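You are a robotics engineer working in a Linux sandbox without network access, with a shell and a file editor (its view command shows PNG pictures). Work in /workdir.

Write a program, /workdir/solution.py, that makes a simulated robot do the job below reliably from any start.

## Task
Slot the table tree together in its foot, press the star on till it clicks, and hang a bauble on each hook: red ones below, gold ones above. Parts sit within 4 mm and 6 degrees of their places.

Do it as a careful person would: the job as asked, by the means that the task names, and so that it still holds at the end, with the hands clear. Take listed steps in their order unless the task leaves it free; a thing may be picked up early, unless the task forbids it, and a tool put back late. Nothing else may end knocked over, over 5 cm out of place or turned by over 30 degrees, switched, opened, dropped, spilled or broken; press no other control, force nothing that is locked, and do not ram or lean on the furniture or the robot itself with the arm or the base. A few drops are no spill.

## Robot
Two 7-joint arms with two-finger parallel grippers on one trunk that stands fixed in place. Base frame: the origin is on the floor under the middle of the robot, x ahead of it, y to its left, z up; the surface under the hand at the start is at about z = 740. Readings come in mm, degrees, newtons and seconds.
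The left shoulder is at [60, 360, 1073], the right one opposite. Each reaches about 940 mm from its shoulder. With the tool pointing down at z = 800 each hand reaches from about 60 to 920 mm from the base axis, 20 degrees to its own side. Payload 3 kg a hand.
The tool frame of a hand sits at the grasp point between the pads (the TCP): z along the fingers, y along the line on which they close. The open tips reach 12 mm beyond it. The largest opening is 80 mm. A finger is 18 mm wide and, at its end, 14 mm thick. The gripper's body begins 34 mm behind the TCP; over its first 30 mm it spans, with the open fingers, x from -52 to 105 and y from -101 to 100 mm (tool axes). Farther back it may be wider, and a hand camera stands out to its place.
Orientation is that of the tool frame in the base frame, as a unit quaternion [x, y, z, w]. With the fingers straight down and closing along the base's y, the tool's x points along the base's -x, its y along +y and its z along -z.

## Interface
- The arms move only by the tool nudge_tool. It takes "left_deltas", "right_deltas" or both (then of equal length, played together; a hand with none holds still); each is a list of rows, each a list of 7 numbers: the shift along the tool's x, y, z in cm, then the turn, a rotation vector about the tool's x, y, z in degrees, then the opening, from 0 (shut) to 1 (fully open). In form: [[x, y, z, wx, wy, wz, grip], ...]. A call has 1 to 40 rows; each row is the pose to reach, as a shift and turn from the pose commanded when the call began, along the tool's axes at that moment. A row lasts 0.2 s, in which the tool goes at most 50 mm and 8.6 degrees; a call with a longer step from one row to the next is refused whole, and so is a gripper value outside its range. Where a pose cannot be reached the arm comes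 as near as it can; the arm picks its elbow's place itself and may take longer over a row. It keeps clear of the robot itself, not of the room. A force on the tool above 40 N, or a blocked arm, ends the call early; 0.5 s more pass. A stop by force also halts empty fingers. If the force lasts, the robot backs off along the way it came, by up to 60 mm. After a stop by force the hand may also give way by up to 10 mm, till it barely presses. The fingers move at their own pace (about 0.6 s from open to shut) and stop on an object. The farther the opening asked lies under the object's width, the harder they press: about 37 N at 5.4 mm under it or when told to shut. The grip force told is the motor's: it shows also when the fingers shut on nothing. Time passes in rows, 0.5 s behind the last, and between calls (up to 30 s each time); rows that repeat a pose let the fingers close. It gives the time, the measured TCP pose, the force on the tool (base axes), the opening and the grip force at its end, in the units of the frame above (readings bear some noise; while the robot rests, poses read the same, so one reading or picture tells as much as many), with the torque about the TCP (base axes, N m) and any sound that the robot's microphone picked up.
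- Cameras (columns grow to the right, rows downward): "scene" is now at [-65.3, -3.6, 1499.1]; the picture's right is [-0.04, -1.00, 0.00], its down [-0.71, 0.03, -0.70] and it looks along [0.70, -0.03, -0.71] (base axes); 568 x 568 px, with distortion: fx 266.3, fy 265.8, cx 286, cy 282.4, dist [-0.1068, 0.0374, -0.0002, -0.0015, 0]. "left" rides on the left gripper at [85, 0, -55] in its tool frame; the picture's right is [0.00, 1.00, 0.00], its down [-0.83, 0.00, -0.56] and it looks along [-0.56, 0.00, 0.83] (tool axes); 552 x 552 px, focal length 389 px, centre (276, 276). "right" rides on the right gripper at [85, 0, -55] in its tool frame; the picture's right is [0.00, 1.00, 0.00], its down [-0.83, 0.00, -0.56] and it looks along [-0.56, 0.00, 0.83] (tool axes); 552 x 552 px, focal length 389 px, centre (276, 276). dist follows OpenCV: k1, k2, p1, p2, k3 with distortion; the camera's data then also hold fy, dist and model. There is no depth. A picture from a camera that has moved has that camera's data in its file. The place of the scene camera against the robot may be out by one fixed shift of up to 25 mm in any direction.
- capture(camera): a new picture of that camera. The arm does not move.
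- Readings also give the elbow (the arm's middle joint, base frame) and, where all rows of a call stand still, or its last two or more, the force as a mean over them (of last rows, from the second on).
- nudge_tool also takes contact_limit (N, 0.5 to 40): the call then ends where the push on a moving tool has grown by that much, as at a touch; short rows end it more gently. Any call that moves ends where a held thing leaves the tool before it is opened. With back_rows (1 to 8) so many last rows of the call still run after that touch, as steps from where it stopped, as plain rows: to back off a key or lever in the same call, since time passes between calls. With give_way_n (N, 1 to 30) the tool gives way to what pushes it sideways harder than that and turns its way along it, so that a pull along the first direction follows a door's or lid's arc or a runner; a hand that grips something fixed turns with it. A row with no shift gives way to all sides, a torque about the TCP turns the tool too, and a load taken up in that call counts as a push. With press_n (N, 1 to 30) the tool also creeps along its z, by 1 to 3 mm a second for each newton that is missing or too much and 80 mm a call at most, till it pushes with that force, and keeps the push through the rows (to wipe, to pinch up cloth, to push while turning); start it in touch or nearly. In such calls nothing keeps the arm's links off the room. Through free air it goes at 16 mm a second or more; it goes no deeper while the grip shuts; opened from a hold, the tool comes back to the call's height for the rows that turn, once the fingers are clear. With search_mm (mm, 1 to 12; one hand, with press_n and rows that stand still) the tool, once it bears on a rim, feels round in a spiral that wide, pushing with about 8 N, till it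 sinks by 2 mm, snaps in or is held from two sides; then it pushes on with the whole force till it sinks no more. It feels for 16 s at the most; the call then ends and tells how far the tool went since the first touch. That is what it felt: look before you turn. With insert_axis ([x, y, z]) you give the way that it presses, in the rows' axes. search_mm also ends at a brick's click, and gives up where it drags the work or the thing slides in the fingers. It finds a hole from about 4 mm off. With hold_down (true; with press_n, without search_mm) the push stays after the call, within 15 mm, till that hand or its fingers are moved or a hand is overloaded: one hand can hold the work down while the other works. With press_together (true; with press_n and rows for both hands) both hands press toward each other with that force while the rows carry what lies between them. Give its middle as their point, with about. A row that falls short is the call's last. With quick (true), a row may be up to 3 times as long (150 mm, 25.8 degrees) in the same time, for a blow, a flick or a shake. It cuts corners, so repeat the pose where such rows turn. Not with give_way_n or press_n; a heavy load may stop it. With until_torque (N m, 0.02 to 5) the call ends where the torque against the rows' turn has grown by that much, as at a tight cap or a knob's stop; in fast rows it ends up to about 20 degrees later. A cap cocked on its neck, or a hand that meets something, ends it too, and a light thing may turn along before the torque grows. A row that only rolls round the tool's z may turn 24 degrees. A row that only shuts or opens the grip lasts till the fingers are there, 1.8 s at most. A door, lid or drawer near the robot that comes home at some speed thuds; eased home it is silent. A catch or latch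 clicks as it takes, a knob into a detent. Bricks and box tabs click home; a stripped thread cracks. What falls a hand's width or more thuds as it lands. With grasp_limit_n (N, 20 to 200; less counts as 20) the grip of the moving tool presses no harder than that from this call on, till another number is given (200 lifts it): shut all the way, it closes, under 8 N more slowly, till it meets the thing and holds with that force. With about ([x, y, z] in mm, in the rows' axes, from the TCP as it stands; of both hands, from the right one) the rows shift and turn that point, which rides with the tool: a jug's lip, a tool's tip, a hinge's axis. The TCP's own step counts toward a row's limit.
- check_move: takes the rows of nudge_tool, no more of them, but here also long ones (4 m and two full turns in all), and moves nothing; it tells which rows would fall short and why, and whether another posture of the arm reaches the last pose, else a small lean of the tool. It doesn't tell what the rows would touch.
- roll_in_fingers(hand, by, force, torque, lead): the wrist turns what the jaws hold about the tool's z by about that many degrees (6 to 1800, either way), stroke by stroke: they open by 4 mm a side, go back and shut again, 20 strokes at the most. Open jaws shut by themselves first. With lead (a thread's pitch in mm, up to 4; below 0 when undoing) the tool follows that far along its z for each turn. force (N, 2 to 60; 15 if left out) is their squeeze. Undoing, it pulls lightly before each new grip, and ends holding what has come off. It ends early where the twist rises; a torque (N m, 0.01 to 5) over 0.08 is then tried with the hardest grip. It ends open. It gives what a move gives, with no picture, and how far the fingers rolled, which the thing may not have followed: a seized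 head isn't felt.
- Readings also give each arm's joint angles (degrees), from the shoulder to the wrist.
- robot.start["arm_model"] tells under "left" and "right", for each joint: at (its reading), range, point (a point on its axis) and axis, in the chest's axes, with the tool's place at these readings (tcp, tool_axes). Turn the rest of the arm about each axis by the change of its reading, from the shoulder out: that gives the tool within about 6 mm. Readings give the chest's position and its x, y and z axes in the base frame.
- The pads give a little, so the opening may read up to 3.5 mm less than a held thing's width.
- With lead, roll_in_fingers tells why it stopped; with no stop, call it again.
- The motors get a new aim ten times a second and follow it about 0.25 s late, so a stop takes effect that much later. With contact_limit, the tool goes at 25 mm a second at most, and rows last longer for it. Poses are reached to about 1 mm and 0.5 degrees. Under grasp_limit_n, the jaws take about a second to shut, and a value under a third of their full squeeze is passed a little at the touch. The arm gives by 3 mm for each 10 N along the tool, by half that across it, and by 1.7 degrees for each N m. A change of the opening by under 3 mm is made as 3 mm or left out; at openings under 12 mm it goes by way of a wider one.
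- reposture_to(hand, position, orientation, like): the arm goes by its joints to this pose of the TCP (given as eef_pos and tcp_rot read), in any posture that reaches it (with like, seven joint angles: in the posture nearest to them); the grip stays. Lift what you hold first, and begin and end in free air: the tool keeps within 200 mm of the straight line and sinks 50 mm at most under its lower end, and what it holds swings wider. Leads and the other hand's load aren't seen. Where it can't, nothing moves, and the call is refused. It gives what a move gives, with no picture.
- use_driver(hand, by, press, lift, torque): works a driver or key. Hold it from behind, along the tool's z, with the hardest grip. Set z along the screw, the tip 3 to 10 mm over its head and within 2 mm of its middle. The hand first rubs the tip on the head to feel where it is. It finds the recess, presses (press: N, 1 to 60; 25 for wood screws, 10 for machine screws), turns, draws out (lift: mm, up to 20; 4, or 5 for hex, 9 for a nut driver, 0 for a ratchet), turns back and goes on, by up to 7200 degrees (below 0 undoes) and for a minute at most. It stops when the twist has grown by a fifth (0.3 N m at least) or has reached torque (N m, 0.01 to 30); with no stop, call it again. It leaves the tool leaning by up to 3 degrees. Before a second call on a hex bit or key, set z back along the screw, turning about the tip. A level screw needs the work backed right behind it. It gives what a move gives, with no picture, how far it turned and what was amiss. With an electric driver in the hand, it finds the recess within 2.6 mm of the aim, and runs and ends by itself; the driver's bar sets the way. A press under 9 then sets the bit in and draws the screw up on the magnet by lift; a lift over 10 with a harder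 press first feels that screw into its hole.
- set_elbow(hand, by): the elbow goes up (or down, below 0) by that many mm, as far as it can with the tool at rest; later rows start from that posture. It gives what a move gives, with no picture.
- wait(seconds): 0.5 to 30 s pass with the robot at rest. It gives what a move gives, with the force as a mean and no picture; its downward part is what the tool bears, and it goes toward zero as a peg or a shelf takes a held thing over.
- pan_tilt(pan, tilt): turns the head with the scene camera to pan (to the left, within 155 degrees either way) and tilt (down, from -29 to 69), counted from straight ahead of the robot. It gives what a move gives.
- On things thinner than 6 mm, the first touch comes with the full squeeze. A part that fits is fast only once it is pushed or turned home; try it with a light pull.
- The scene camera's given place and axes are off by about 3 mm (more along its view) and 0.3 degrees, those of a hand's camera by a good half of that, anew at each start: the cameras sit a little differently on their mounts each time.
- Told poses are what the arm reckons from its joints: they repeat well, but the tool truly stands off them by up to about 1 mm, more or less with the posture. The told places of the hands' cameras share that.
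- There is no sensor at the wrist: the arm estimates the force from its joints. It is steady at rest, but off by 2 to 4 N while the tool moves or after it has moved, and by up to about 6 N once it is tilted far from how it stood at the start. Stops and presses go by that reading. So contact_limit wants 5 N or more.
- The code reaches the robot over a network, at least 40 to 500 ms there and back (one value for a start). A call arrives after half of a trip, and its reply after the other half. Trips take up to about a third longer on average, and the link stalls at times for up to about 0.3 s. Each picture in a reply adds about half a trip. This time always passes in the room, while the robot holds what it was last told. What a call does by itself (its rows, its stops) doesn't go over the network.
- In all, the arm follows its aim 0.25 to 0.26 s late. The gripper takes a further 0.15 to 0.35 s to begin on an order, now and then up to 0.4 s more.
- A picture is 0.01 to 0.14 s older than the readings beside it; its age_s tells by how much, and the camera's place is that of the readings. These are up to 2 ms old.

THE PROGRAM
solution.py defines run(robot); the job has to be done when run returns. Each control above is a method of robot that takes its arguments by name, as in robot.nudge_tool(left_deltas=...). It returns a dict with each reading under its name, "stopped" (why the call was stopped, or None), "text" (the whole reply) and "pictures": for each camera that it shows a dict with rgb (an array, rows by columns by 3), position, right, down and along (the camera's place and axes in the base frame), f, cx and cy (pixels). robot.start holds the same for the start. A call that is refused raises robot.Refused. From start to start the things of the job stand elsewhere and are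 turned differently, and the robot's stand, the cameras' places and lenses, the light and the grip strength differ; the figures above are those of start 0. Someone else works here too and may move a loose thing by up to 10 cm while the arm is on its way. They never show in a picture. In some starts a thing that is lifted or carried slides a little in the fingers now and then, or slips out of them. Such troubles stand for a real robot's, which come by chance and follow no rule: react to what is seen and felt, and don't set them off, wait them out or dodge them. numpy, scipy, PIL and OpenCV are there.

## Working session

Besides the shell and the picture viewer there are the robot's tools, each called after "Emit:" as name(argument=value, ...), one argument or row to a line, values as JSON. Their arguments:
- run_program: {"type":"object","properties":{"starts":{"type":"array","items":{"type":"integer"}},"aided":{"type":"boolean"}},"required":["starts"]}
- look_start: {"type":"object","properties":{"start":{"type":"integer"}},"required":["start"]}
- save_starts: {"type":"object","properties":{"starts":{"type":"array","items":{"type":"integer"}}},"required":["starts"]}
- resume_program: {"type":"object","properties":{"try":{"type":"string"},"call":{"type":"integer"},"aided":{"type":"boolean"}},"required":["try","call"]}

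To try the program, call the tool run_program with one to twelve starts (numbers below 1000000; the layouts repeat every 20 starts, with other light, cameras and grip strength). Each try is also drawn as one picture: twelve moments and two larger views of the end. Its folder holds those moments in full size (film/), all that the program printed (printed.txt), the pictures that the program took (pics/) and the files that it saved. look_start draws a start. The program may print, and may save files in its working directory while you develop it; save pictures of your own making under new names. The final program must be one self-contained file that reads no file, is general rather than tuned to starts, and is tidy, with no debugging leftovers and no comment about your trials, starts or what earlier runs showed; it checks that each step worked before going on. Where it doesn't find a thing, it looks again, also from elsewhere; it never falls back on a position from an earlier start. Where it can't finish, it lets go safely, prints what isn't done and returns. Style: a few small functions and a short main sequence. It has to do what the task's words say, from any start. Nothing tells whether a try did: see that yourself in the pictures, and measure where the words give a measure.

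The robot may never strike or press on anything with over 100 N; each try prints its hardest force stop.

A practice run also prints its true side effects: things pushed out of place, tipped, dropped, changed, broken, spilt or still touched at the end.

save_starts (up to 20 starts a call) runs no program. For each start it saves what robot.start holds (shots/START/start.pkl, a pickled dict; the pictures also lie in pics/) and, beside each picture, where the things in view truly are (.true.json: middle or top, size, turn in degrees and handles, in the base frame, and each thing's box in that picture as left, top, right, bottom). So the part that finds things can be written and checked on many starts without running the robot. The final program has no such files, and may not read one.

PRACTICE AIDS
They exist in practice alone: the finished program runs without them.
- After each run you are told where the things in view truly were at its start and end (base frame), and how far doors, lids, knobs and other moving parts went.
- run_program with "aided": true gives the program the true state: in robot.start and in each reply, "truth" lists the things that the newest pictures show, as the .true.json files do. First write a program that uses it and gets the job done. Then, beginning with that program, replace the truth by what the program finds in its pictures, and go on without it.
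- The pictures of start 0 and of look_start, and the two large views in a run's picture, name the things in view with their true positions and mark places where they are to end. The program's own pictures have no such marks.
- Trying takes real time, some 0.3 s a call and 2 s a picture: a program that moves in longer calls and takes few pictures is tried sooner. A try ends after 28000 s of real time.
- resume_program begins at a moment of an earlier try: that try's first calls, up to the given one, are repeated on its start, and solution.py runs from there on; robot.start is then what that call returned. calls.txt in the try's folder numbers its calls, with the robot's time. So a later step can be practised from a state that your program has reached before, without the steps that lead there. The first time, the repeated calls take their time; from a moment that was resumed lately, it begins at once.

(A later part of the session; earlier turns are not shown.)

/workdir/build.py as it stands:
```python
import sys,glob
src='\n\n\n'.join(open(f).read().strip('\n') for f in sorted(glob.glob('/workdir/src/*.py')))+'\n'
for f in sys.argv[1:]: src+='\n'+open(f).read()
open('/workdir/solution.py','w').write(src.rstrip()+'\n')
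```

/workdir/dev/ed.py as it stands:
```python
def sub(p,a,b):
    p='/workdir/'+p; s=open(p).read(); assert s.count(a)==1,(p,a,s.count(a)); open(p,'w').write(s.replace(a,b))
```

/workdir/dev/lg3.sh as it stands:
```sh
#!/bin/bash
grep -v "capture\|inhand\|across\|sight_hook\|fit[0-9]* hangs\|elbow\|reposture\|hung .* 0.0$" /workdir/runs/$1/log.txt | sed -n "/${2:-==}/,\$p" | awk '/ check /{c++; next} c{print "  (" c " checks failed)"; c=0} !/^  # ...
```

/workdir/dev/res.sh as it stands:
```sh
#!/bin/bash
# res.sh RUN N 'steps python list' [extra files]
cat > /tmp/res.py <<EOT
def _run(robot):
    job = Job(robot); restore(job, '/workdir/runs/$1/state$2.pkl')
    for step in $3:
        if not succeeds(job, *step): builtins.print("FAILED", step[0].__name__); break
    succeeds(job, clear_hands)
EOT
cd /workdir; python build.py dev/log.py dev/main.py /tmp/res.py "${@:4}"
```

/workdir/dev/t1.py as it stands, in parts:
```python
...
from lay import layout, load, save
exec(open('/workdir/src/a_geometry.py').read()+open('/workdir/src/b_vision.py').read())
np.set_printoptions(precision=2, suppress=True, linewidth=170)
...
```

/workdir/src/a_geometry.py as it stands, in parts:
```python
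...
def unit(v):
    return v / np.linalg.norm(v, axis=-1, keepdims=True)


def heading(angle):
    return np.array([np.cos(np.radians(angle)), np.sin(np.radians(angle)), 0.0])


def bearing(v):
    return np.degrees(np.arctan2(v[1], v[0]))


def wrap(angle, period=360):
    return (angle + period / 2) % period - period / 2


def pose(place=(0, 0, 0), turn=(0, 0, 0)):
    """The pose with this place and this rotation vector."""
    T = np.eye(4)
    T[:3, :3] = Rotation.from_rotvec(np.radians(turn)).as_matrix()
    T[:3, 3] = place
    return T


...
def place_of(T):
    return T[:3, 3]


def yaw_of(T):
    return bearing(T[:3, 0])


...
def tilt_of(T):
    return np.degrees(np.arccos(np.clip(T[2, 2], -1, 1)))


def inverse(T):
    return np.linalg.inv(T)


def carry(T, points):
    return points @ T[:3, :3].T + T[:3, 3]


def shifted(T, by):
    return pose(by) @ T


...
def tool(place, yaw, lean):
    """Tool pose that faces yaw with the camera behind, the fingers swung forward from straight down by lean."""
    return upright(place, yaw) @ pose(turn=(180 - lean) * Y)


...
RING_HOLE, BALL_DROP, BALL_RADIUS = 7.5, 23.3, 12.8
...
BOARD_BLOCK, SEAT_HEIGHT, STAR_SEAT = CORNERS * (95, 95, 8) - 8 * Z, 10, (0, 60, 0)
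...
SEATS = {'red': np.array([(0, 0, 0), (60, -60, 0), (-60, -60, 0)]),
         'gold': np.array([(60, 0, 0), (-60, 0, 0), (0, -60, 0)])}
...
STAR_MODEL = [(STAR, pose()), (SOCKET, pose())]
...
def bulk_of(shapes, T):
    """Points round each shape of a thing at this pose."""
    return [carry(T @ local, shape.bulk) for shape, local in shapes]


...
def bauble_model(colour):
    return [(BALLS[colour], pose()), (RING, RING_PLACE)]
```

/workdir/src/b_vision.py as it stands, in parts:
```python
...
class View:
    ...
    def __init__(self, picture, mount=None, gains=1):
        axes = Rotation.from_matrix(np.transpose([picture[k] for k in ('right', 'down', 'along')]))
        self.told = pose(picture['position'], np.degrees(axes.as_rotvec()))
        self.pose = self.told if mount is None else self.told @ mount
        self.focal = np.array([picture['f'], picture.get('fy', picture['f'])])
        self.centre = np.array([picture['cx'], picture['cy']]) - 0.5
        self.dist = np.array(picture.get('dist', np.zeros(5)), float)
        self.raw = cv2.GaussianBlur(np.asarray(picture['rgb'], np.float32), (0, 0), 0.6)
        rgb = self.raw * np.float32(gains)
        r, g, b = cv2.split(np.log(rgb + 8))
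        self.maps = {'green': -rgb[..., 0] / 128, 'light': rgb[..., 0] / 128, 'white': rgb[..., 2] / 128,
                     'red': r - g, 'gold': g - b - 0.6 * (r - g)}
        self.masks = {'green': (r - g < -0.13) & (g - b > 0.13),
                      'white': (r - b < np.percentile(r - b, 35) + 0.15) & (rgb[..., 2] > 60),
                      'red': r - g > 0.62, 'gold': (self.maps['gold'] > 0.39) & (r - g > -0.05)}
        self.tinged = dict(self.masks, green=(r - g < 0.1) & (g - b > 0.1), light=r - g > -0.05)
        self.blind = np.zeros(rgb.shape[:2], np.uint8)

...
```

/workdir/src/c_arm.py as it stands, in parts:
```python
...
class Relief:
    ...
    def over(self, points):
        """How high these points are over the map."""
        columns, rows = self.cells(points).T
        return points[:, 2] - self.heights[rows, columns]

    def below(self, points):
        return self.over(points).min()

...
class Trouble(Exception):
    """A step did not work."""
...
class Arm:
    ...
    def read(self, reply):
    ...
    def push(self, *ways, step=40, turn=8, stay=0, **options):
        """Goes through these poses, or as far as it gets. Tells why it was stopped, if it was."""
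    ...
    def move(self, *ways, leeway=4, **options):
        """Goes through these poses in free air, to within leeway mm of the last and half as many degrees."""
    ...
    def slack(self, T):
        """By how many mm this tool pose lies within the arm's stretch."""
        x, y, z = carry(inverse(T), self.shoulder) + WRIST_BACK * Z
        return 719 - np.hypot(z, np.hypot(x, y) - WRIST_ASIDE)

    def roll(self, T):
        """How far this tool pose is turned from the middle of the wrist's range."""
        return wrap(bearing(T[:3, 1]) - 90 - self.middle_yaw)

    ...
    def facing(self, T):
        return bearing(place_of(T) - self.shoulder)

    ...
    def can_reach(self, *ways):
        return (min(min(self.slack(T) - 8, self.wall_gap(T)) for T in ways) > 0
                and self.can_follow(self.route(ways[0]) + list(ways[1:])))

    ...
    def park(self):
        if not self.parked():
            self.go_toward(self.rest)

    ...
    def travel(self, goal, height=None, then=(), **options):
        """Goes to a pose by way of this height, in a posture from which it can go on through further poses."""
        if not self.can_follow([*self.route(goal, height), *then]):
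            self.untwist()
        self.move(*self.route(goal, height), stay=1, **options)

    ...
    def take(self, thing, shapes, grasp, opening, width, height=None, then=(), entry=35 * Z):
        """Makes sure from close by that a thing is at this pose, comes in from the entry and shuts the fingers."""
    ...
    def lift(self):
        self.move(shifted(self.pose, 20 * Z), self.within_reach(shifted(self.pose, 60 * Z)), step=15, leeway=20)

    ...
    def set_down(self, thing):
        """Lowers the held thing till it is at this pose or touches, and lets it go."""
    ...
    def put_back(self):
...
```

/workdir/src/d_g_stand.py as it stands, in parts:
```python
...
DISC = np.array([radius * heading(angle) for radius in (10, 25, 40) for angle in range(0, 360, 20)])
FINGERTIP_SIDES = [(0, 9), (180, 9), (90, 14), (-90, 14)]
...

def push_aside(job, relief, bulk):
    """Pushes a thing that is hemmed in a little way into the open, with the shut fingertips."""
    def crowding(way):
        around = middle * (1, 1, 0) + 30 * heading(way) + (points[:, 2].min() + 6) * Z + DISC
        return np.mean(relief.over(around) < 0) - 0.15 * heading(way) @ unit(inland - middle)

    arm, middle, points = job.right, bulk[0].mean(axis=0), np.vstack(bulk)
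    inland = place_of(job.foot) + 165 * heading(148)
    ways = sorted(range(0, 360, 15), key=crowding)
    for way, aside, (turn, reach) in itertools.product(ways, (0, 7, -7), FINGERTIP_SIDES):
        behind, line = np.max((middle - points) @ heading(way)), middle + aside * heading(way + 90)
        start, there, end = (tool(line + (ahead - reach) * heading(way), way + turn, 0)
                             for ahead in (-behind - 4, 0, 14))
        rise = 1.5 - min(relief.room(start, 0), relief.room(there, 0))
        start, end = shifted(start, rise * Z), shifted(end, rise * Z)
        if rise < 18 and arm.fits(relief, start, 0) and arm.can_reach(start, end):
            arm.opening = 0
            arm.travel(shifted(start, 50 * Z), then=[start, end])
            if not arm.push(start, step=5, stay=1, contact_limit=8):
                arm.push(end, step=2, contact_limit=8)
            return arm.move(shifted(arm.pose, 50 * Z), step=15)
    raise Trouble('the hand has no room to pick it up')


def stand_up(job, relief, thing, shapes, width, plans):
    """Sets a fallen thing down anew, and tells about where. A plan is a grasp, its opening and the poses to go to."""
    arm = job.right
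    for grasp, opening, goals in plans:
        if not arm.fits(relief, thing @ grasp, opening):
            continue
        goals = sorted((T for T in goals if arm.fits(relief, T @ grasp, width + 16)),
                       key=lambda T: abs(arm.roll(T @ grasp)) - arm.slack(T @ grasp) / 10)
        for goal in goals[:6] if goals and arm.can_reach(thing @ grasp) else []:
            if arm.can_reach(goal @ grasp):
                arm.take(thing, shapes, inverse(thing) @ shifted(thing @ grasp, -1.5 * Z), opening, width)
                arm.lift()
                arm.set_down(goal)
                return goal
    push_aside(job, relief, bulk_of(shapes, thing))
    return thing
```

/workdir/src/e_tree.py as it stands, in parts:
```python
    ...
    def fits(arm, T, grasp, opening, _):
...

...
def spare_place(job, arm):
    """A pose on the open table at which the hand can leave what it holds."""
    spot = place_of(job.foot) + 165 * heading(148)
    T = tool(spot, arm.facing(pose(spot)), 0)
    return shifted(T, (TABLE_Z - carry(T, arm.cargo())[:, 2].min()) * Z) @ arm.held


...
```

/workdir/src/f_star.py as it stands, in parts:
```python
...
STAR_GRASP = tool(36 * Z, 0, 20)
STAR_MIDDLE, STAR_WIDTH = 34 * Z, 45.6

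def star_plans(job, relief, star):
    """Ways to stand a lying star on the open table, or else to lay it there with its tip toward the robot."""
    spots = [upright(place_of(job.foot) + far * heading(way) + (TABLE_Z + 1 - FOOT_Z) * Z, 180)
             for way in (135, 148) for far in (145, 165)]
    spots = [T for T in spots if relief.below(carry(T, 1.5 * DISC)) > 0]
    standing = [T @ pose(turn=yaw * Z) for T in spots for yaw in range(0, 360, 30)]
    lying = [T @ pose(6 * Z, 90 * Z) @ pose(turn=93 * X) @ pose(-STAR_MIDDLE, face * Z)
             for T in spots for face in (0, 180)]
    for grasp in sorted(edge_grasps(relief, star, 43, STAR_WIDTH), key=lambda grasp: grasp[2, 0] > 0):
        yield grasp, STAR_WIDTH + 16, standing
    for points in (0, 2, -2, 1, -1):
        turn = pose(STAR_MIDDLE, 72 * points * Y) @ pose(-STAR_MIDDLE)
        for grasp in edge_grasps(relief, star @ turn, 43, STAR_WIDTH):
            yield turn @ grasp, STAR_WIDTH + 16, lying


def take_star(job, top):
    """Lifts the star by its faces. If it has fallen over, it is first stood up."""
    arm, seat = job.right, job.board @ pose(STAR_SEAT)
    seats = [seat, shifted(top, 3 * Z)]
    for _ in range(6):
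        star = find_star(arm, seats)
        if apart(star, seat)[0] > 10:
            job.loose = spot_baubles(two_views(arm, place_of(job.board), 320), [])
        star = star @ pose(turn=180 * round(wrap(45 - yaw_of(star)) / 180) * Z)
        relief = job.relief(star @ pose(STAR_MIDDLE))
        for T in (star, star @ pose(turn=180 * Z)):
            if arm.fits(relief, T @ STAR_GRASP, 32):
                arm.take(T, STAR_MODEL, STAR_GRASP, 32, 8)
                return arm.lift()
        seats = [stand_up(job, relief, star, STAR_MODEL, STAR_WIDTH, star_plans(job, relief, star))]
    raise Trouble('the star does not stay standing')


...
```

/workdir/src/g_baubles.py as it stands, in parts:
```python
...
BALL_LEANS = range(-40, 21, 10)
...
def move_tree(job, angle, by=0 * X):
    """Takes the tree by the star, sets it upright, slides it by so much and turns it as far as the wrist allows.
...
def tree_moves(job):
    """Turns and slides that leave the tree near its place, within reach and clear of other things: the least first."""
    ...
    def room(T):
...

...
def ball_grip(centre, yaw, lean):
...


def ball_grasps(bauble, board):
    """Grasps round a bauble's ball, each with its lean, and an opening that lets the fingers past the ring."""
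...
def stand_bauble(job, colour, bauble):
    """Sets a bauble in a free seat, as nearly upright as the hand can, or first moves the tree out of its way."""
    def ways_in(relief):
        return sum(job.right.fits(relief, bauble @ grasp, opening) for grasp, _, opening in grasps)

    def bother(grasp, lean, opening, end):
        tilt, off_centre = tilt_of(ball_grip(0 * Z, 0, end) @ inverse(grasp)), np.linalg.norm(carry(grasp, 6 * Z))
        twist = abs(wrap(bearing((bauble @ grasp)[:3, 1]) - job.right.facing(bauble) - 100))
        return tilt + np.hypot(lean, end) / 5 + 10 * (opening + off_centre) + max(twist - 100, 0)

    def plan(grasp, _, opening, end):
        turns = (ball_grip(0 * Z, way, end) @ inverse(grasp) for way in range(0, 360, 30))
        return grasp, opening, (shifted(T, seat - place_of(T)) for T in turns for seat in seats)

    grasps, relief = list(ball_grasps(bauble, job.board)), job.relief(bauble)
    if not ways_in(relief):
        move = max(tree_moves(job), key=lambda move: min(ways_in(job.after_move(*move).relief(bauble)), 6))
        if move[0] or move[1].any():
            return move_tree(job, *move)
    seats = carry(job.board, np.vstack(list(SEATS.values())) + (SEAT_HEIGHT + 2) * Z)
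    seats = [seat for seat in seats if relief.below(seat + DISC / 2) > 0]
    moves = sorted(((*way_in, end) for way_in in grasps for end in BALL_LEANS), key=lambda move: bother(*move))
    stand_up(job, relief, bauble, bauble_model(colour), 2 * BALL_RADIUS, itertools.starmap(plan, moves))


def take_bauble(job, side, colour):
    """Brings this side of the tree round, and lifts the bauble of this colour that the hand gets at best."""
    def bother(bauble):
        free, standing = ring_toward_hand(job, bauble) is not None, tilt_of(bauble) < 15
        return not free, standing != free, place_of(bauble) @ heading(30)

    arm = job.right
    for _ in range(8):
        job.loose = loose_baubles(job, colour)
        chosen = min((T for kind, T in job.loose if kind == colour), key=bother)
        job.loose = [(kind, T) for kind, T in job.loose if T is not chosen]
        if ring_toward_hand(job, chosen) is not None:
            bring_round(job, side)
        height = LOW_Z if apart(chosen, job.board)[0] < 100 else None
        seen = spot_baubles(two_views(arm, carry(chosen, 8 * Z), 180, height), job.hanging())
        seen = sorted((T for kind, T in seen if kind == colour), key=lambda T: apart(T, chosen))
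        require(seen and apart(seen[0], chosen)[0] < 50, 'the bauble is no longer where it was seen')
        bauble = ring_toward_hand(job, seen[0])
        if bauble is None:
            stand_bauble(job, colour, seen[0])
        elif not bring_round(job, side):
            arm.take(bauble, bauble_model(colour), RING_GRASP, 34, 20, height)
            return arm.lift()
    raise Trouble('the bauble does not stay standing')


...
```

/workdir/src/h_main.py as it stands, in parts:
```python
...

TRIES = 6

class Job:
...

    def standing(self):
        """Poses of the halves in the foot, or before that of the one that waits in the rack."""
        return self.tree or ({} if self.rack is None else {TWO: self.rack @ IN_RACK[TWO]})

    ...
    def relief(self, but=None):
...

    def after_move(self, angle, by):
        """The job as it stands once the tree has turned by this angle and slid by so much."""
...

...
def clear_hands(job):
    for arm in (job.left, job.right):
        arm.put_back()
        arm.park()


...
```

```bash
cd /workdir && python - <<'E'
exec(open('/workdir/dev/ed.py').read())
sub('src/b_vision.py',"green=(r - g < 0.1) & (g - b > 0.1), light","green=(r - g < 0.1) & (g - b > 0.1 + np.minimum(r - g, 0)), light")
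sub('src/h_main.py',"TRIES = 6","TRIES = 8")
s=open('src/d_g_stand.py').read()
i=s.index('def push_aside')
s=s[:i]+'''def push_aside(job, relief, bulk):
    """Pushes a thing that is hemmed in a little way into the open, with the shut fingertips."""
    def crowding(way):
        around = middle * (1, 1, 0) + 30 * heading(way) + (points[:, 2].min() + 6) * Z + DISC
        return np.mean(relief.over(around) < 0) - 0.15 * heading(way) @ unit(job.open_spot() - middle)

    middle, points = bulk[0].mean(axis=0), np.vstack(bulk)
    ways = sorted(range(0, 360, 15), key=crowding)
    for arm in job.arms_in_turn():
        for way, aside, (turn, reach) in itertools.product(ways, (0, 7, -7), FINGERTIP_SIDES):
            behind, line = np.max((middle - points) @ heading(way)), middle + aside * heading(way + 90)
            start, there, end = (tool(line + (ahead - reach) * heading(way), way + turn, 0)
                                 for ahead in (-behind - 4, 0, 14))
            rise = 1.5 - min(relief.room(start, 0), relief.room(there, 0))
            start, end = shifted(start, rise * Z), shifted(end, rise * Z)
            if rise < 18 and arm.fits(relief, start, 0) and arm.can_reach(start, end):
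                arm.opening = 0
                arm.travel(shifted(start, 50 * Z), then=[start, end])
                if not arm.push(start, step=5, stay=1, contact_limit=8):
                    arm.push(end, step=2, contact_limit=8)
                return arm.move(shifted(arm.pose, 50 * Z), step=15)
    raise Trouble('the hands have no room to pick it up')


def set_anew(arm, relief, thing, shapes, width, plans):
    """Sets a thing down anew by the first plan that suits this arm, and tells about where."""
    for grasp, opening, goals in plans:
        if not arm.fits(relief, thing @ grasp, opening):
            continue
        goals = sorted((T for T in goals if arm.fits(relief, T @ grasp, width + 16)),
                       key=lambda T: abs(arm.roll(T @ grasp)) - arm.slack(T @ grasp) / 10)
        for goal in goals[:6] if goals and arm.can_reach(thing @ grasp) else []:
            if arm.can_reach(goal @ grasp):
                arm.take(thing, shapes, inverse(thing) @ shifted(thing @ grasp, -1.5 * Z), opening, width)
                arm.lift()
                arm.set_down(goal)
                return goal


def stand_up(job, relief, thing, shapes, width, plans):
    """Sets a fallen thing down anew or pushes it, and tells about where it is.

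    Plans gives grasps, each with its opening and the poses to go to.
    """
    for arm in job.arms_in_turn():
        goal = set_anew(arm, relief, thing, shapes, width, plans())
        if goal is not None:
            break
    else:
        push_aside(job, relief, bulk_of(shapes, thing))
    job.left.park()
    return thing if goal is None else goal
'''
open('src/d_g_stand.py','w').write(s)
sub('src/h_main.py','''    def standing(self):''','''    def arms_in_turn(self):
        """The right arm and then the left one, each with the other out of its way."""
        for arm, other in ((self.right, self.left), (self.left, self.right)):
            other.park()
            yield arm

    def open_spot(self):
        return place_of(self.foot) + 165 * heading(148)

    def standing(self):''')
sub('src/e_tree.py',"    spot = place_of(job.foot) + 165 * heading(148)\n","    spot = job.open_spot()\n")
sub('src/f_star.py',"star_plans(job, relief, star))]","lambda: star_plans(job, relief, star))]")
sub('src/g_baubles.py',"itertools.starmap(plan, moves))","lambda: itertools.starmap(plan, moves))")
E
grep -n "put_back" src/*.py
```

```text
src/c_arm.py:308:    def put_back(self):
src/f_star.py:77:    arm.put_back()
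src/g_baubles.py:219:    arm.put_back()
src/g_baubles.py:242:    job.right.put_back()
src/h_main.py:121:        arm.put_back()
```

```bash
cd /workdir && python - <<'E'
exec(open('/workdir/dev/ed.py').read())
sub('src/h_main.py','''    def open_spot(self):''','''    def put_back(self):
        """Empties both hands and leaves the table to the right one."""
        self.left.put_back()
        self.left.park()
        self.right.put_back()

    def open_spot(self):''')
sub('src/f_star.py',"    arm.put_back()\n","    job.put_back()\n")
sub('src/g_baubles.py',"    arm.put_back()\n","    job.put_back()\n")
sub('src/g_baubles.py',"    job.right.put_back()\n","    job.put_back()\n")
sub('src/h_main.py','''    for arm in (job.left, job.right):
        arm.put_back()
        arm.park()
''','''    job.put_back()
    job.right.park()
''')
sub('src/f_star.py',"lambda: star_plans(job, relief, star))]","lambda _: star_plans(job, relief, star))]")
sub('src/d_g_stand.py',"plans())","plans(arm))")
sub('src/d_g_stand.py',"Plans gives grasps, each","For an arm, plans gives grasps, each")
s=open('src/g_baubles.py').read()
a=s.index("    def bother(grasp, lean, opening, end):"); b=s.index("def take_bauble")
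s=s[:a]+'''    def bother(arm, grasp, lean, opening, end):
        tilt, off_centre = tilt_of(ball_grip(0 * Z, 0, end) @ inverse(grasp)), np.linalg.norm(carry(grasp, 6 * Z))
        twist = abs(wrap(bearing((bauble @ grasp)[:3, 1]) - arm.facing(bauble) - 90 + 10 * arm.sign))
        return tilt + np.hypot(lean, end) / 5 + 10 * (opening + off_centre) + max(twist - 100, 0)

    def plans(arm):
        moves = [(*way_in, end) for way_in in grasps for end in BALL_LEANS]
        for grasp, _, opening, end in sorted(moves, key=lambda move: bother(arm, *move)):
            turns = (ball_grip(0 * Z, way, end) @ inverse(grasp) for way in range(0, 360, 30))
            yield grasp, opening, (shifted(T, seat - place_of(T)) for T in turns for seat in seats)

    grasps, relief = list(ball_grasps(bauble, job.board)), job.relief(bauble)
    if not ways_in(relief):
        move = max(tree_moves(job), key=lambda move: min(ways_in(job.after_move(*move).relief(bauble)), 6))
        if move[0] or move[1].any():
            return move_tree(job, *move)
    seats = carry(job.board, np.vstack(list(SEATS.values())) + (SEAT_HEIGHT + 2) * Z)
    seats = [seat for seat in seats if relief.below(seat + DISC / 2) > 0]
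    stand_up(job, relief, bauble, bauble_model(colour), 2 * BALL_RADIUS, plans)


'''+s[b:]
open('src/g_baubles.py','w').write(s)
E
grep -n "#45[0-9] \|#46[0-7] " runs/094_start343/log.txt | cut -c1-120; dev/res.sh 094_start343 382 '[(press_star,)]'
```

```text
405:  #450 GRIP right w=0.0 t=856.3 p=[600.7, 91.9, 755.6]
406:  #450 t=856.3 r 4  p=[600.7, 91.9, 755.6] F=[-0.4, -1.9, 3.2] w=0.0 q=[52, 51, -11, 96, -97, 25, -43] 
407:  #451 t=858.6 r 4  p=[600.3, 94.3, 756.0] F=[0.3, 2.5, 2.6] w=61.4 q=[52, 51, -11, 96, -96, 25, -43] 
408:  #452 t=860.3 r 4  p=[567.3, 91.8, 784.5] F=[1.3, 0.1, -1.3] w=61.6 q=[55, 44, -12, 104, -96, 26, -42] 
410:  #454 t=863.9 r 4  p=[567.4, 92.0, 784.3] F=[1.1, 0.4, -1.5] w=61.6 q=[55, 44, -12, 104, -96, 26, -42] 
411:  #455 t=865.4 r 3  p=[544.7, 91.6, 804.0] F=[1.9, 0.4, -0.9] w=61.6 q=[57, 40, -12, 109, -96, 27, -42] 
412:  #457 t=873.6 r 34  p=[369.0, -310.1, 1048.5] F=[1.3, 0.8, -0.8] w=61.6 q=[15, -50, -6, 167, -8, 53, 16] 
413:  #459 t=877.2 r 11  p=[489.8, -19.2, 1080.3] F=[-0.9, -0.6, -0.2] w=61.6 q=[31, 0, 7, 117, 0, 63, 18] 
414:  #460 elbow right 878.4 [31, 0, 7, 117, 0, 63, 18] None
415:  #461 elbow right 879.6 [31, 0, 7, 117, 0, 63, 18] None
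416:  #462 reposture right 881.1 [31.4, -0.2, 6.9, 117.4, 0.3, 62.8, 18.4] None
417:  #464 t=884.6 r 11  p=[371.1, -310.7, 1050.5] F=[0.2, 0.0, -0.8] w=61.6 q=[15, -50, -5, 167, -7, 53, 15] 
418:  #466 t=888.8 r 12  p=[628.6, -119.3, 1020.3] F=[1.0, 1.1, -0.1] w=79.8 q=[37, 9, -16, 121, 25, 36, -55] 
419:  #467 capture {'camera': 'right'}
```

Emit:
resume_program(
  try="094_start343",
  call=464,
  aided=true,
)

```text
start 343: the program ran to its end; ended at 1720 s after 403 calls; force stops 0; side effects: none; picture: runs/095_start343/film.png
truly, at the start (base frame, mm): tree foot middle [754.0, 6.0, 750.0], turned -130.0 degrees; four-hook tree half middle [846.0, 214.0, 844.0], turned -116.0 degrees; two-hook tree half middle [784.0, 268.0, 850.0], turned -116.0 degrees; hanging bauble middle [422.0, -43.0, 776.0], turned -119.0 degrees; hanging bauble middle [445.0, -125.0, 776.0], turned -119.0 degrees; hanging bauble middle [393.0, -95.0, 776.0], turned -119.0 degrees; hanging bauble middle [474.0, -73.0, 776.0], turned -119.0 degrees; hanging bauble middle [363.0, -148.0, 776.0], turned -119.0 degrees; hanging bauble middle [415.0, -177.0, 776.0], turned -119.0 degrees; tree star middle [497.0, -154.0, 785.0], turned 151.0 degrees; bauble board middle [445.0, -125.0, 751.0], turned -119.0 degrees
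truly, at the end (base frame, mm): tree foot middle [754.0, 4.0, 750.0], turned -130.0 degrees; four-hook tree half middle [753.0, 4.0, 846.0], turned -130.0 degrees; two-hook tree half middle [745.0, 11.0, 852.0], turned 140.0 degrees; hanging bauble middle [422.0, -43.0, 776.0], turned -119.0 degrees; hanging bauble middle [445.0, -125.0, 776.0], turned -118.0 degrees; hanging bauble middle [393.0, -95.0, 776.0], turned -119.0 degrees; hanging bauble middle [474.0, -73.0, 776.0], turned -119.0 degrees; hanging bauble middle [363.0, -148.0, 776.0], turned -119.0 degrees; hanging bauble middle [415.0, -177.0, 776.0], turned -119.0 degrees; tree star middle [754.0, 4.0, 975.0], turned -102.0 degrees; bauble board middle [445.0, -125.0, 751.0], turned -119.0 degrees
press_star: the star does not stay standing
press_star: stopped in row 3 (right hand): the held thing left the tool; the commanded pose is now the measure
```

```bash
cd /workdir && dev/lg3.sh 095_start343 "== press_star" 150 | grep -v "^ r\[\|^ tree\|^ $"| head -90
```

```text
== press_star [] call 0 t 884.6
 TRUE 
 fit1 find_star gold n=2 share=0.00 [ 497 -154 756. ] yaw -120 tilt [0. 0.]
 fit2 find_star gold n=2 share=0.02 [756 3 950] yaw -12 tilt [-0. 0.]
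 spot_anyhow 0.54 [658 98 771] yaw -35 tilt [56. 26]
 spot_anyhow 0.51 [664 136 747] yaw -110 tilt [-90 -0. ]
 #38 GRIP left w=0 t=961 p=[732, 134, 803]
 fit3 find_star gold n=2 share=0.00 [664 135 748] yaw 69 tilt [90 0. ]
 spot_anyhow 0.74 [642 129 738] yaw -80 tilt [-27 47]
 spot_anyhow 0.57 [636 126 749] yaw -110 tilt [-94 -0]
 fit4 take gold n=1 share=0.56 [635 126 749] yaw 69 tilt [94 0]
 #72 GRIP right w=44 t=1037 p=[676, 111, 753]
 fit5 find_star gold n=2 share=0.65 [649 93 749] yaw -88 tilt [93. 1]
 fit6 take gold n=1 share=0.70 [648 93 749] yaw 91 tilt [-93. -1]
 #100 GRIP right w=43 t=1099 p=[603, 92, 756]
 fit7 find_star gold n=2 share=0.61 [619 92 741. ] yaw -29 tilt [0 0]
 #123 GRIP right w=0 t=1152 p=[630, 115, 837]
 fit8 find_star gold n=2 share=0.00 [619 92 741. ] yaw -29 tilt [0 0]
 spot_anyhow 0.65 [607 79 753] yaw -13 tilt [89 0. ]
 spot_anyhow 0.63 [609. 82. 749] yaw 168 tilt [-94. 0.]
 fit9 take gold n=1 share=0.35 [608. 82 748] yaw -11 tilt [94. -0.]
 #155 GRIP right w=44 t=1219 p=[599, 38, 755]
 fit10 find_star gold n=2 share=0.69 [614 91 741] yaw 61 tilt [0 0]
 fit11 take gold n=1 share=0.67 [614 91 741] yaw 61 tilt [0 0]
 #181 GRIP right w=43 t=1275 p=[615, 91, 787]
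press_star: the star does not stay standing
 fit12 find_star gold n=2 share=0.00 [ 497 -154 756. ] yaw -120 tilt [0. 0.]
 fit13 find_star gold n=2 share=0.01 [756 3 949] yaw -12 tilt [0. 0.]
 g[475. -71. 764.]y-57t34
 spot_anyhow 0.64 [629 114 763] yaw -24 tilt [-113 -19]
 spot_anyhow 0.59 [638 122. 741] yaw 179 tilt [0 1. ]
 #240 GRIP right w=0 t=1391 p=[663, 148, 841]
 fit14 find_star gold n=2 share=0.00 [638 122. 741] yaw -0 tilt [-0 -1. ]
 spot_anyhow 0.66 [644 109 749] yaw -19 tilt [92 -0]
 spot_anyhow 0.63 [644 110 748] yaw -19 tilt [92 -0. ]
 fit15 take gold n=1 share=0.46 [643 110 747] yaw -19 tilt [92 -0. ]
 #272 GRIP right w=44 t=1458 p=[639, 82, 755]
 fit16 find_star gold n=2 share=0.64 [647 92 748] yaw -90 tilt [93. 1]
 fit17 take gold n=1 share=0.76 [647. 92 748] yaw 89 tilt [-93. -1]
 #298 GRIP right w=44 t=1512 p=[600, 92, 756]
 #301 t=1516 r 26 p=[601, 92, 855] w=33 stopped in row 3 (right hand): the held thing left the tool; 
press_star: stopped in row 3 (right hand): the held thing left the tool; 
 fit18 find_star gold n=2 share=0.00 [ 497 -154 756. ] yaw -120 tilt [0. 0.]
 fit19 find_star gold n=2 share=0.02 [755 3 949] yaw -12 tilt [0. 0.]
 g[475. -71. 764.]y-67t133
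 spot_anyhow 0.58 [647 103 748] yaw -69 tilt [85 -0. ]
 spot_anyhow 0.61 [648 101 749] yaw -74 tilt [92. 0.]
 fit20 take gold n=1 share=0.76 [647 101 749] yaw 105 tilt [-92. -0.]
 #359 GRIP right w=44 t=1628 p=[602, 90, 755]
 fit21 find_star gold n=2 share=0.63 [615 94 741] yaw -32 tilt [0 0]
 fit22 take gold n=1 share=0.66 [615 94 741] yaw -32 tilt [0 0]
 #383 GRIP right w=8 t=1681 p=[616, 94, 776]
 fit23 line_up_star gold n=1 share=0.59 [755 4 974] yaw -12 tilt [ 0 -0]
 fit24 sight_peg green n=1 share=0.99 [754 5 747] yaw -130 tilt [-0 0]
 fit25 sight_peg gold n=1 share=1.00 [759 4 974] yaw -12 tilt [ 0 -0]
 fit26 sight_peg green n=1 share=1.00 [753 3 744] yaw -130 tilt [-0 0]
 fit27 sight_peg gold n=1 share=1.00 [755 2 974] yaw -12 tilt [ 0 -0]
 fit28 line_up_star gold n=1 share=0.58 [754 2 964] yaw -12 tilt [-0 -0]
 fit29 sight_peg green n=1 share=0.97 [753 5. 747] yaw -130 tilt [-0 0]
 fit30 sight_peg gold n=1 share=1.00 [758 3. 964] yaw -12 tilt [-0 -0. ]
 fit31 sight_peg green n=1 share=0.99 [753 3 745. ] yaw -130 tilt [-0 0]
 fit32 sight_peg gold n=1 share=1.00 [754 0 964] yaw -12 tilt [-0 -0]
 #395 t=1702 r 15 {'contact_limit': 6} p=[753, 5, 984] w=8 touch
 #396 t=1704 r 9 {'press_n': 15, 'insert_axis': [0.34342332969880013, 0.007094341132573789, 0.9391539207938621]} p=[753, 5, 983] w=8 heard: snap
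== clear_hands [] call 401 t 1715.2
 TRUE 
```

```bash
cd /workdir && python - <<'E'
exec(open('/workdir/dev/ed.py').read())
sub('src/f_star.py','''def star_plans(job, relief, star):''','''def star_toward_hand(arm, relief, star):
    """The star's pose with the edge toward the hand from which the hand gets at its faces, if there is one."""
    T = star @ pose(turn=180 * round(wrap(45 - yaw_of(star)) / 180) * Z)
    return next((T for T in (T, T @ pose(turn=180 * Z)) if arm.fits(relief, T @ STAR_GRASP, 32)), None)


def star_plans(job, relief, star):''')
sub('src/f_star.py','''             for way in (135, 148) for far in (145, 165)]''','''             for way in (135, 148, 165, 180) for far in (145, 165)]''')
sub('src/f_star.py','''for yaw in range(0, 360, 30)]
''','''for yaw in range(0, 360, 30)]
    standing = [T for T in standing if all(star_toward_hand(job.right, relief, shifted(T, 8 * heading(way))) is not None
                                           for way in (45, 165, 285))]
''')
sub('src/f_star.py','''        star = star @ pose(turn=180 * round(wrap(45 - yaw_of(star)) / 180) * Z)
        relief = job.relief(star @ pose(STAR_MIDDLE))
        for T in (star, star @ pose(turn=180 * Z)):
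            if arm.fits(relief, T @ STAR_GRASP, 32):
                arm.take(T, STAR_MODEL, STAR_GRASP, 32, 8)
                return arm.lift()
''','''        relief = job.relief(star @ pose(STAR_MIDDLE))
        ready = star_toward_hand(arm, relief, star)
        if ready is not None:
            arm.take(ready, STAR_MODEL, STAR_GRASP, 32, 8)
            return arm.lift()
''')
E
dev/res.sh 094_start343 382 '[(press_star,)]'
```

```text
(no output)
```

Emit:
resume_program(
  try="094_start343",
  call=464,
  aided=true,
)

```text
start 343: the program ran to its end; ended at 1703 s after 399 calls; force stops 0; side effects: none; picture: runs/096_start343/film.png
truly, at the start (base frame, mm): tree foot middle [754.0, 6.0, 750.0], turned -130.0 degrees; four-hook tree half middle [846.0, 214.0, 844.0], turned -116.0 degrees; two-hook tree half middle [784.0, 268.0, 850.0], turned -116.0 degrees; hanging bauble middle [422.0, -43.0, 776.0], turned -119.0 degrees; hanging bauble middle [445.0, -125.0, 776.0], turned -119.0 degrees; hanging bauble middle [393.0, -95.0, 776.0], turned -119.0 degrees; hanging bauble middle [474.0, -73.0, 776.0], turned -119.0 degrees; hanging bauble middle [363.0, -148.0, 776.0], turned -119.0 degrees; hanging bauble middle [415.0, -177.0, 776.0], turned -119.0 degrees; tree star middle [497.0, -154.0, 785.0], turned 151.0 degrees; bauble board middle [445.0, -125.0, 751.0], turned -119.0 degrees
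truly, at the end (base frame, mm): tree foot middle [754.0, 4.0, 750.0], turned -130.0 degrees; four-hook tree half middle [753.0, 4.0, 846.0], turned -130.0 degrees; two-hook tree half middle [745.0, 11.0, 852.0], turned 140.0 degrees; hanging bauble middle [422.0, -43.0, 776.0], turned -119.0 degrees; hanging bauble middle [445.0, -125.0, 776.0], turned -118.0 degrees; hanging bauble middle [393.0, -95.0, 776.0], turned -119.0 degrees; hanging bauble middle [474.0, -73.0, 776.0], turned -119.0 degrees; hanging bauble middle [363.0, -148.0, 776.0], turned -119.0 degrees; hanging bauble middle [415.0, -177.0, 776.0], turned -119.0 degrees; tree star middle [754.0, 4.0, 975.0], turned -102.0 degrees; bauble board middle [445.0, -125.0, 751.0], turned -119.0 degrees
press_star: stopped in row 5 (right hand): the held thing left the tool; the commanded pose is now the measure
press_star: the grasp missed
press_star: stopped in row 9 (right hand): the held thing left the tool; the commanded pose is now the measure
```

```bash
cd /workdir && dev/lg3.sh 096_start343 "== press_star" 150 | grep -v "^ r\[\|^ tree\|^ $\|share=0.0\|sight_peg"| head -60; grep -A8 "GRIP right w=4" runs/096_start343/log.txt | grep "^  #[0-9]* t=" | sed 's/F=[^]]*]//; s/q=.*\]//' | cut -c1-130 | head -50
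```

```text
== press_star [] call 0 t 884.6
 TRUE 
 spot_anyhow 0.51 [699 107 752] yaw 94 tilt [-67. 0]
 spot_anyhow 0.52 [664 136 747] yaw 69 tilt [90 0. ]
 #38 GRIP left w=0 t=962 p=[733, 134, 803]
 spot_anyhow 0.71 [629 119 765] yaw -107 tilt [-97 -0. ]
 spot_anyhow 0.57 [638 128 739] yaw -110 tilt [-82. -0.]
 fit4 take gold n=1 share=0.64 [638 127 739] yaw -110 tilt [-82. -0.]
 #72 GRIP right w=44 t=1038 p=[679, 114, 753]
 (1 checks failed)
 fit5 find_star gold n=2 share=0.27 [621 4 751] yaw 90 tilt [-93. 6]
 g[475. -71. 765.]y-64t52
 spot_anyhow 0.60 [622 12 748] yaw -77 tilt [89 -0. ]
 g[473. -71. 764.]y134t101
 spot_anyhow 0.61 [622 12 748] yaw -77 tilt [91 0. ]
 fit6 take gold n=1 share=0.51 [622 12 748] yaw -77 tilt [91 0. ]
 #112 GRIP right w=44 t=1131 p=[579, 3, 755]
 fit7 find_star gold n=2 share=0.60 [591 6 741] yaw 26 tilt [-0 0]
 fit8 take gold n=1 share=0.53 [591 6 741. ] yaw 26 tilt [-0 0]
 #137 GRIP right w=8 t=1186 p=[591, 7, 776]
 #138 t=1188 r 5 p=[591, 6, 836] w=0 stopped in row 5 (right hand): the held thing left the tool; 
press_star: stopped in row 5 (right hand): the held thing left the tool; 
 spot_anyhow 0.42 [587 24 782] yaw -2 tilt [ 37 -62]
 spot_anyhow 0.43 [600 33 739] yaw -24 tilt [-79 0. ]
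 fit11 take gold n=1 share=0.37 [601 33 739] yaw -24 tilt [-79 0. ]
 #194 GRIP right w=0 t=1295 p=[623, 62, 761]
press_star: the grasp missed
 g[475. -71. 764.]y86t126
 spot_anyhow 0.69 [607 57 744] yaw 163 tilt [22 26. ]
 spot_anyhow 0.50 [606 53 744] yaw 0 tilt [-86 -0. ]
 fit14 take gold n=1 share=0.44 [606 53 744] yaw 0 tilt [-86 -0. ]
 #254 GRIP right w=44 t=1409 p=[606, 97, 754]
 (1 checks failed)
 #258 t=1415 r 22 p=[588, 79, 1037] w=7 heard: thud | stopped in row 9 (right hand): the held thing left the tool; 
press_star: stopped in row 9 (right hand): the held thing left the tool; 
 g[475. -71. 764.]y120t35
 spot_anyhow 0.76 [595 75 736] yaw -49 tilt [-66 -6]
 spot_anyhow 0.49 [594 73 752] yaw -45 tilt [-96 -0. ]
 (1 checks failed)
 fit17 take gold n=1 share=0.66 [594 72 751] yaw -45 tilt [-96 -0. ]
 #318 t=1528 r 9 {'contact_limit': 10} p=[610, 95, 756] w=61 touch
 #319 GRIP right w=44 t=1530 p=[610, 95, 756]
 (1 checks failed)
 #328 t=1555 r 21 {'contact_limit': 6} p=[596, 0, 757] w=44 touch
 fit18 find_star gold n=2 share=0.67 [623 6 749] yaw 90 tilt [-92 -1]
 fit19 take gold n=1 share=0.65 [623. 6 748] yaw 90 tilt [-92 -1]
 #350 GRIP right w=44 t=1598 p=[579, 6, 756]
 #354 t=1612 r 21 {'contact_limit': 6} p=[584, 12, 785] w=44 touch
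 fit20 find_star gold n=2 share=0.59 [587 2 741] yaw -148 tilt [-0 -0]
 fit21 take gold n=1 share=0.65 [586 2 740] yaw 31 tilt [0 0]
 #374 GRIP right w=8 t=1654 p=[587, 3, 777]
 (1 checks failed)
 fit22 line_up_star gold n=1 share=0.56 [756 3 973] yaw -12 tilt [ 0 -1. ]
 fit27 line_up_star gold n=1 share=0.60 [753 3. 965] yaw -12 tilt [-0 -0]
 #391 t=1685 r 15 {'contact_limit': 6} p=[753, 4, 986] w=8 touch
 #392 t=1687 r 9 {'press_n': 15, 'insert_axis': [0.34503885788900585, 0.004577162379284655, 0.9385772403650134]} p=[753, 4, 984] w=8 heard: snap
== clear_hands [] call 397 t 1698.3
 TRUE 
  #72 t=1038.6 r 4  p=[679.2, 114.2, 753.7]  w=44.2  
  #73 t=1040.5 r 5  p=[678.8, 114.0, 810.9]  w=44.2  
  #76 t=1045.0 r 14  p=[488.5, -19.3, 1080.1]  w=44.2  
  #80 t=1058.0 r 36  p=[578.1, 4.4, 793.5]  w=43.7  
  #112 t=1131.1 r 4  p=[579.3, 3.0, 755.2]  w=44.2  
  #113 t=1133.0 r 5  p=[579.0, 2.4, 812.5]  w=44.2  
  #115 t=1139.4 r 25  p=[585.3, 12.3, 824.8]  w=44.2  
  #116 t=1144.5 r 21 {'contact_limit': 6} p=[585.9, 12.2, 785.6]  w=44.2  
  #117 t=1146.6 r 4  p=[586.2, 12.2, 783.5]  w=60.3  
  #118 t=1148.1 r 3  p=[564.0, 49.9, 795.9]  w=60.3  
  #120 t=1155.2 r 29  p=[555.0, 0.3, 878.4]  w=80.1  
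  #254 t=1409.6 r 4  p=[606.3, 97.6, 754.8]  w=44.2  
  #255 t=1411.5 r 5  p=[605.7, 97.3, 812.4]  w=44.2  
  #258 t=1415.0 r 22  p=[588.6, 79.3, 1037.9]  w=7.0  heard: thud | stopped in row 9 (right hand): the held thing left the tool; t
  #260 t=1419.2 r 4  p=[588.7, 79.4, 1037.8]  w=34.1  
  #261 t=1420.5 r 2  p=[587.6, 85.0, 1067.2]  w=34.1  
  #263 t=1424.7 r 14  p=[370.7, -310.2, 1049.8]  w=34.1  
  #319 t=1530.3 r 4  p=[610.3, 95.8, 756.7]  w=44.2  
  #320 t=1532.2 r 5  p=[609.9, 95.2, 816.6]  w=44.2  
  #323 t=1540.2 r 31  p=[490.1, -19.5, 1080.2]  w=44.2  
  #327 t=1550.7 r 22  p=[596.0, -1.0, 794.6]  w=44.2  
  #350 t=1598.7 r 4  p=[579.0, 6.4, 756.3]  w=44.2  
  #351 t=1600.6 r 5  p=[578.7, 5.8, 814.0]  w=44.2  
  #353 t=1607.1 r 26  p=[584.2, 13.2, 824.9]  w=44.2  
  #354 t=1612.5 r 21 {'contact_limit': 6} p=[584.5, 12.2, 785.9]  w=44.2  stopped in row 21 (right hand): the force on the tool ch
  #355 t=1614.6 r 4  p=[584.5, 12.2, 785.9]  w=60.1  
  #356 t=1616.3 r 4  p=[562.9, 49.6, 797.2]  w=60.1  
  #358 t=1623.4 r 29  p=[554.5, 0.5, 879.4]  w=80.1  
```

```bash
cd /workdir && python build.py dev/log.py dev/main.py
```

```text
(no output)
```

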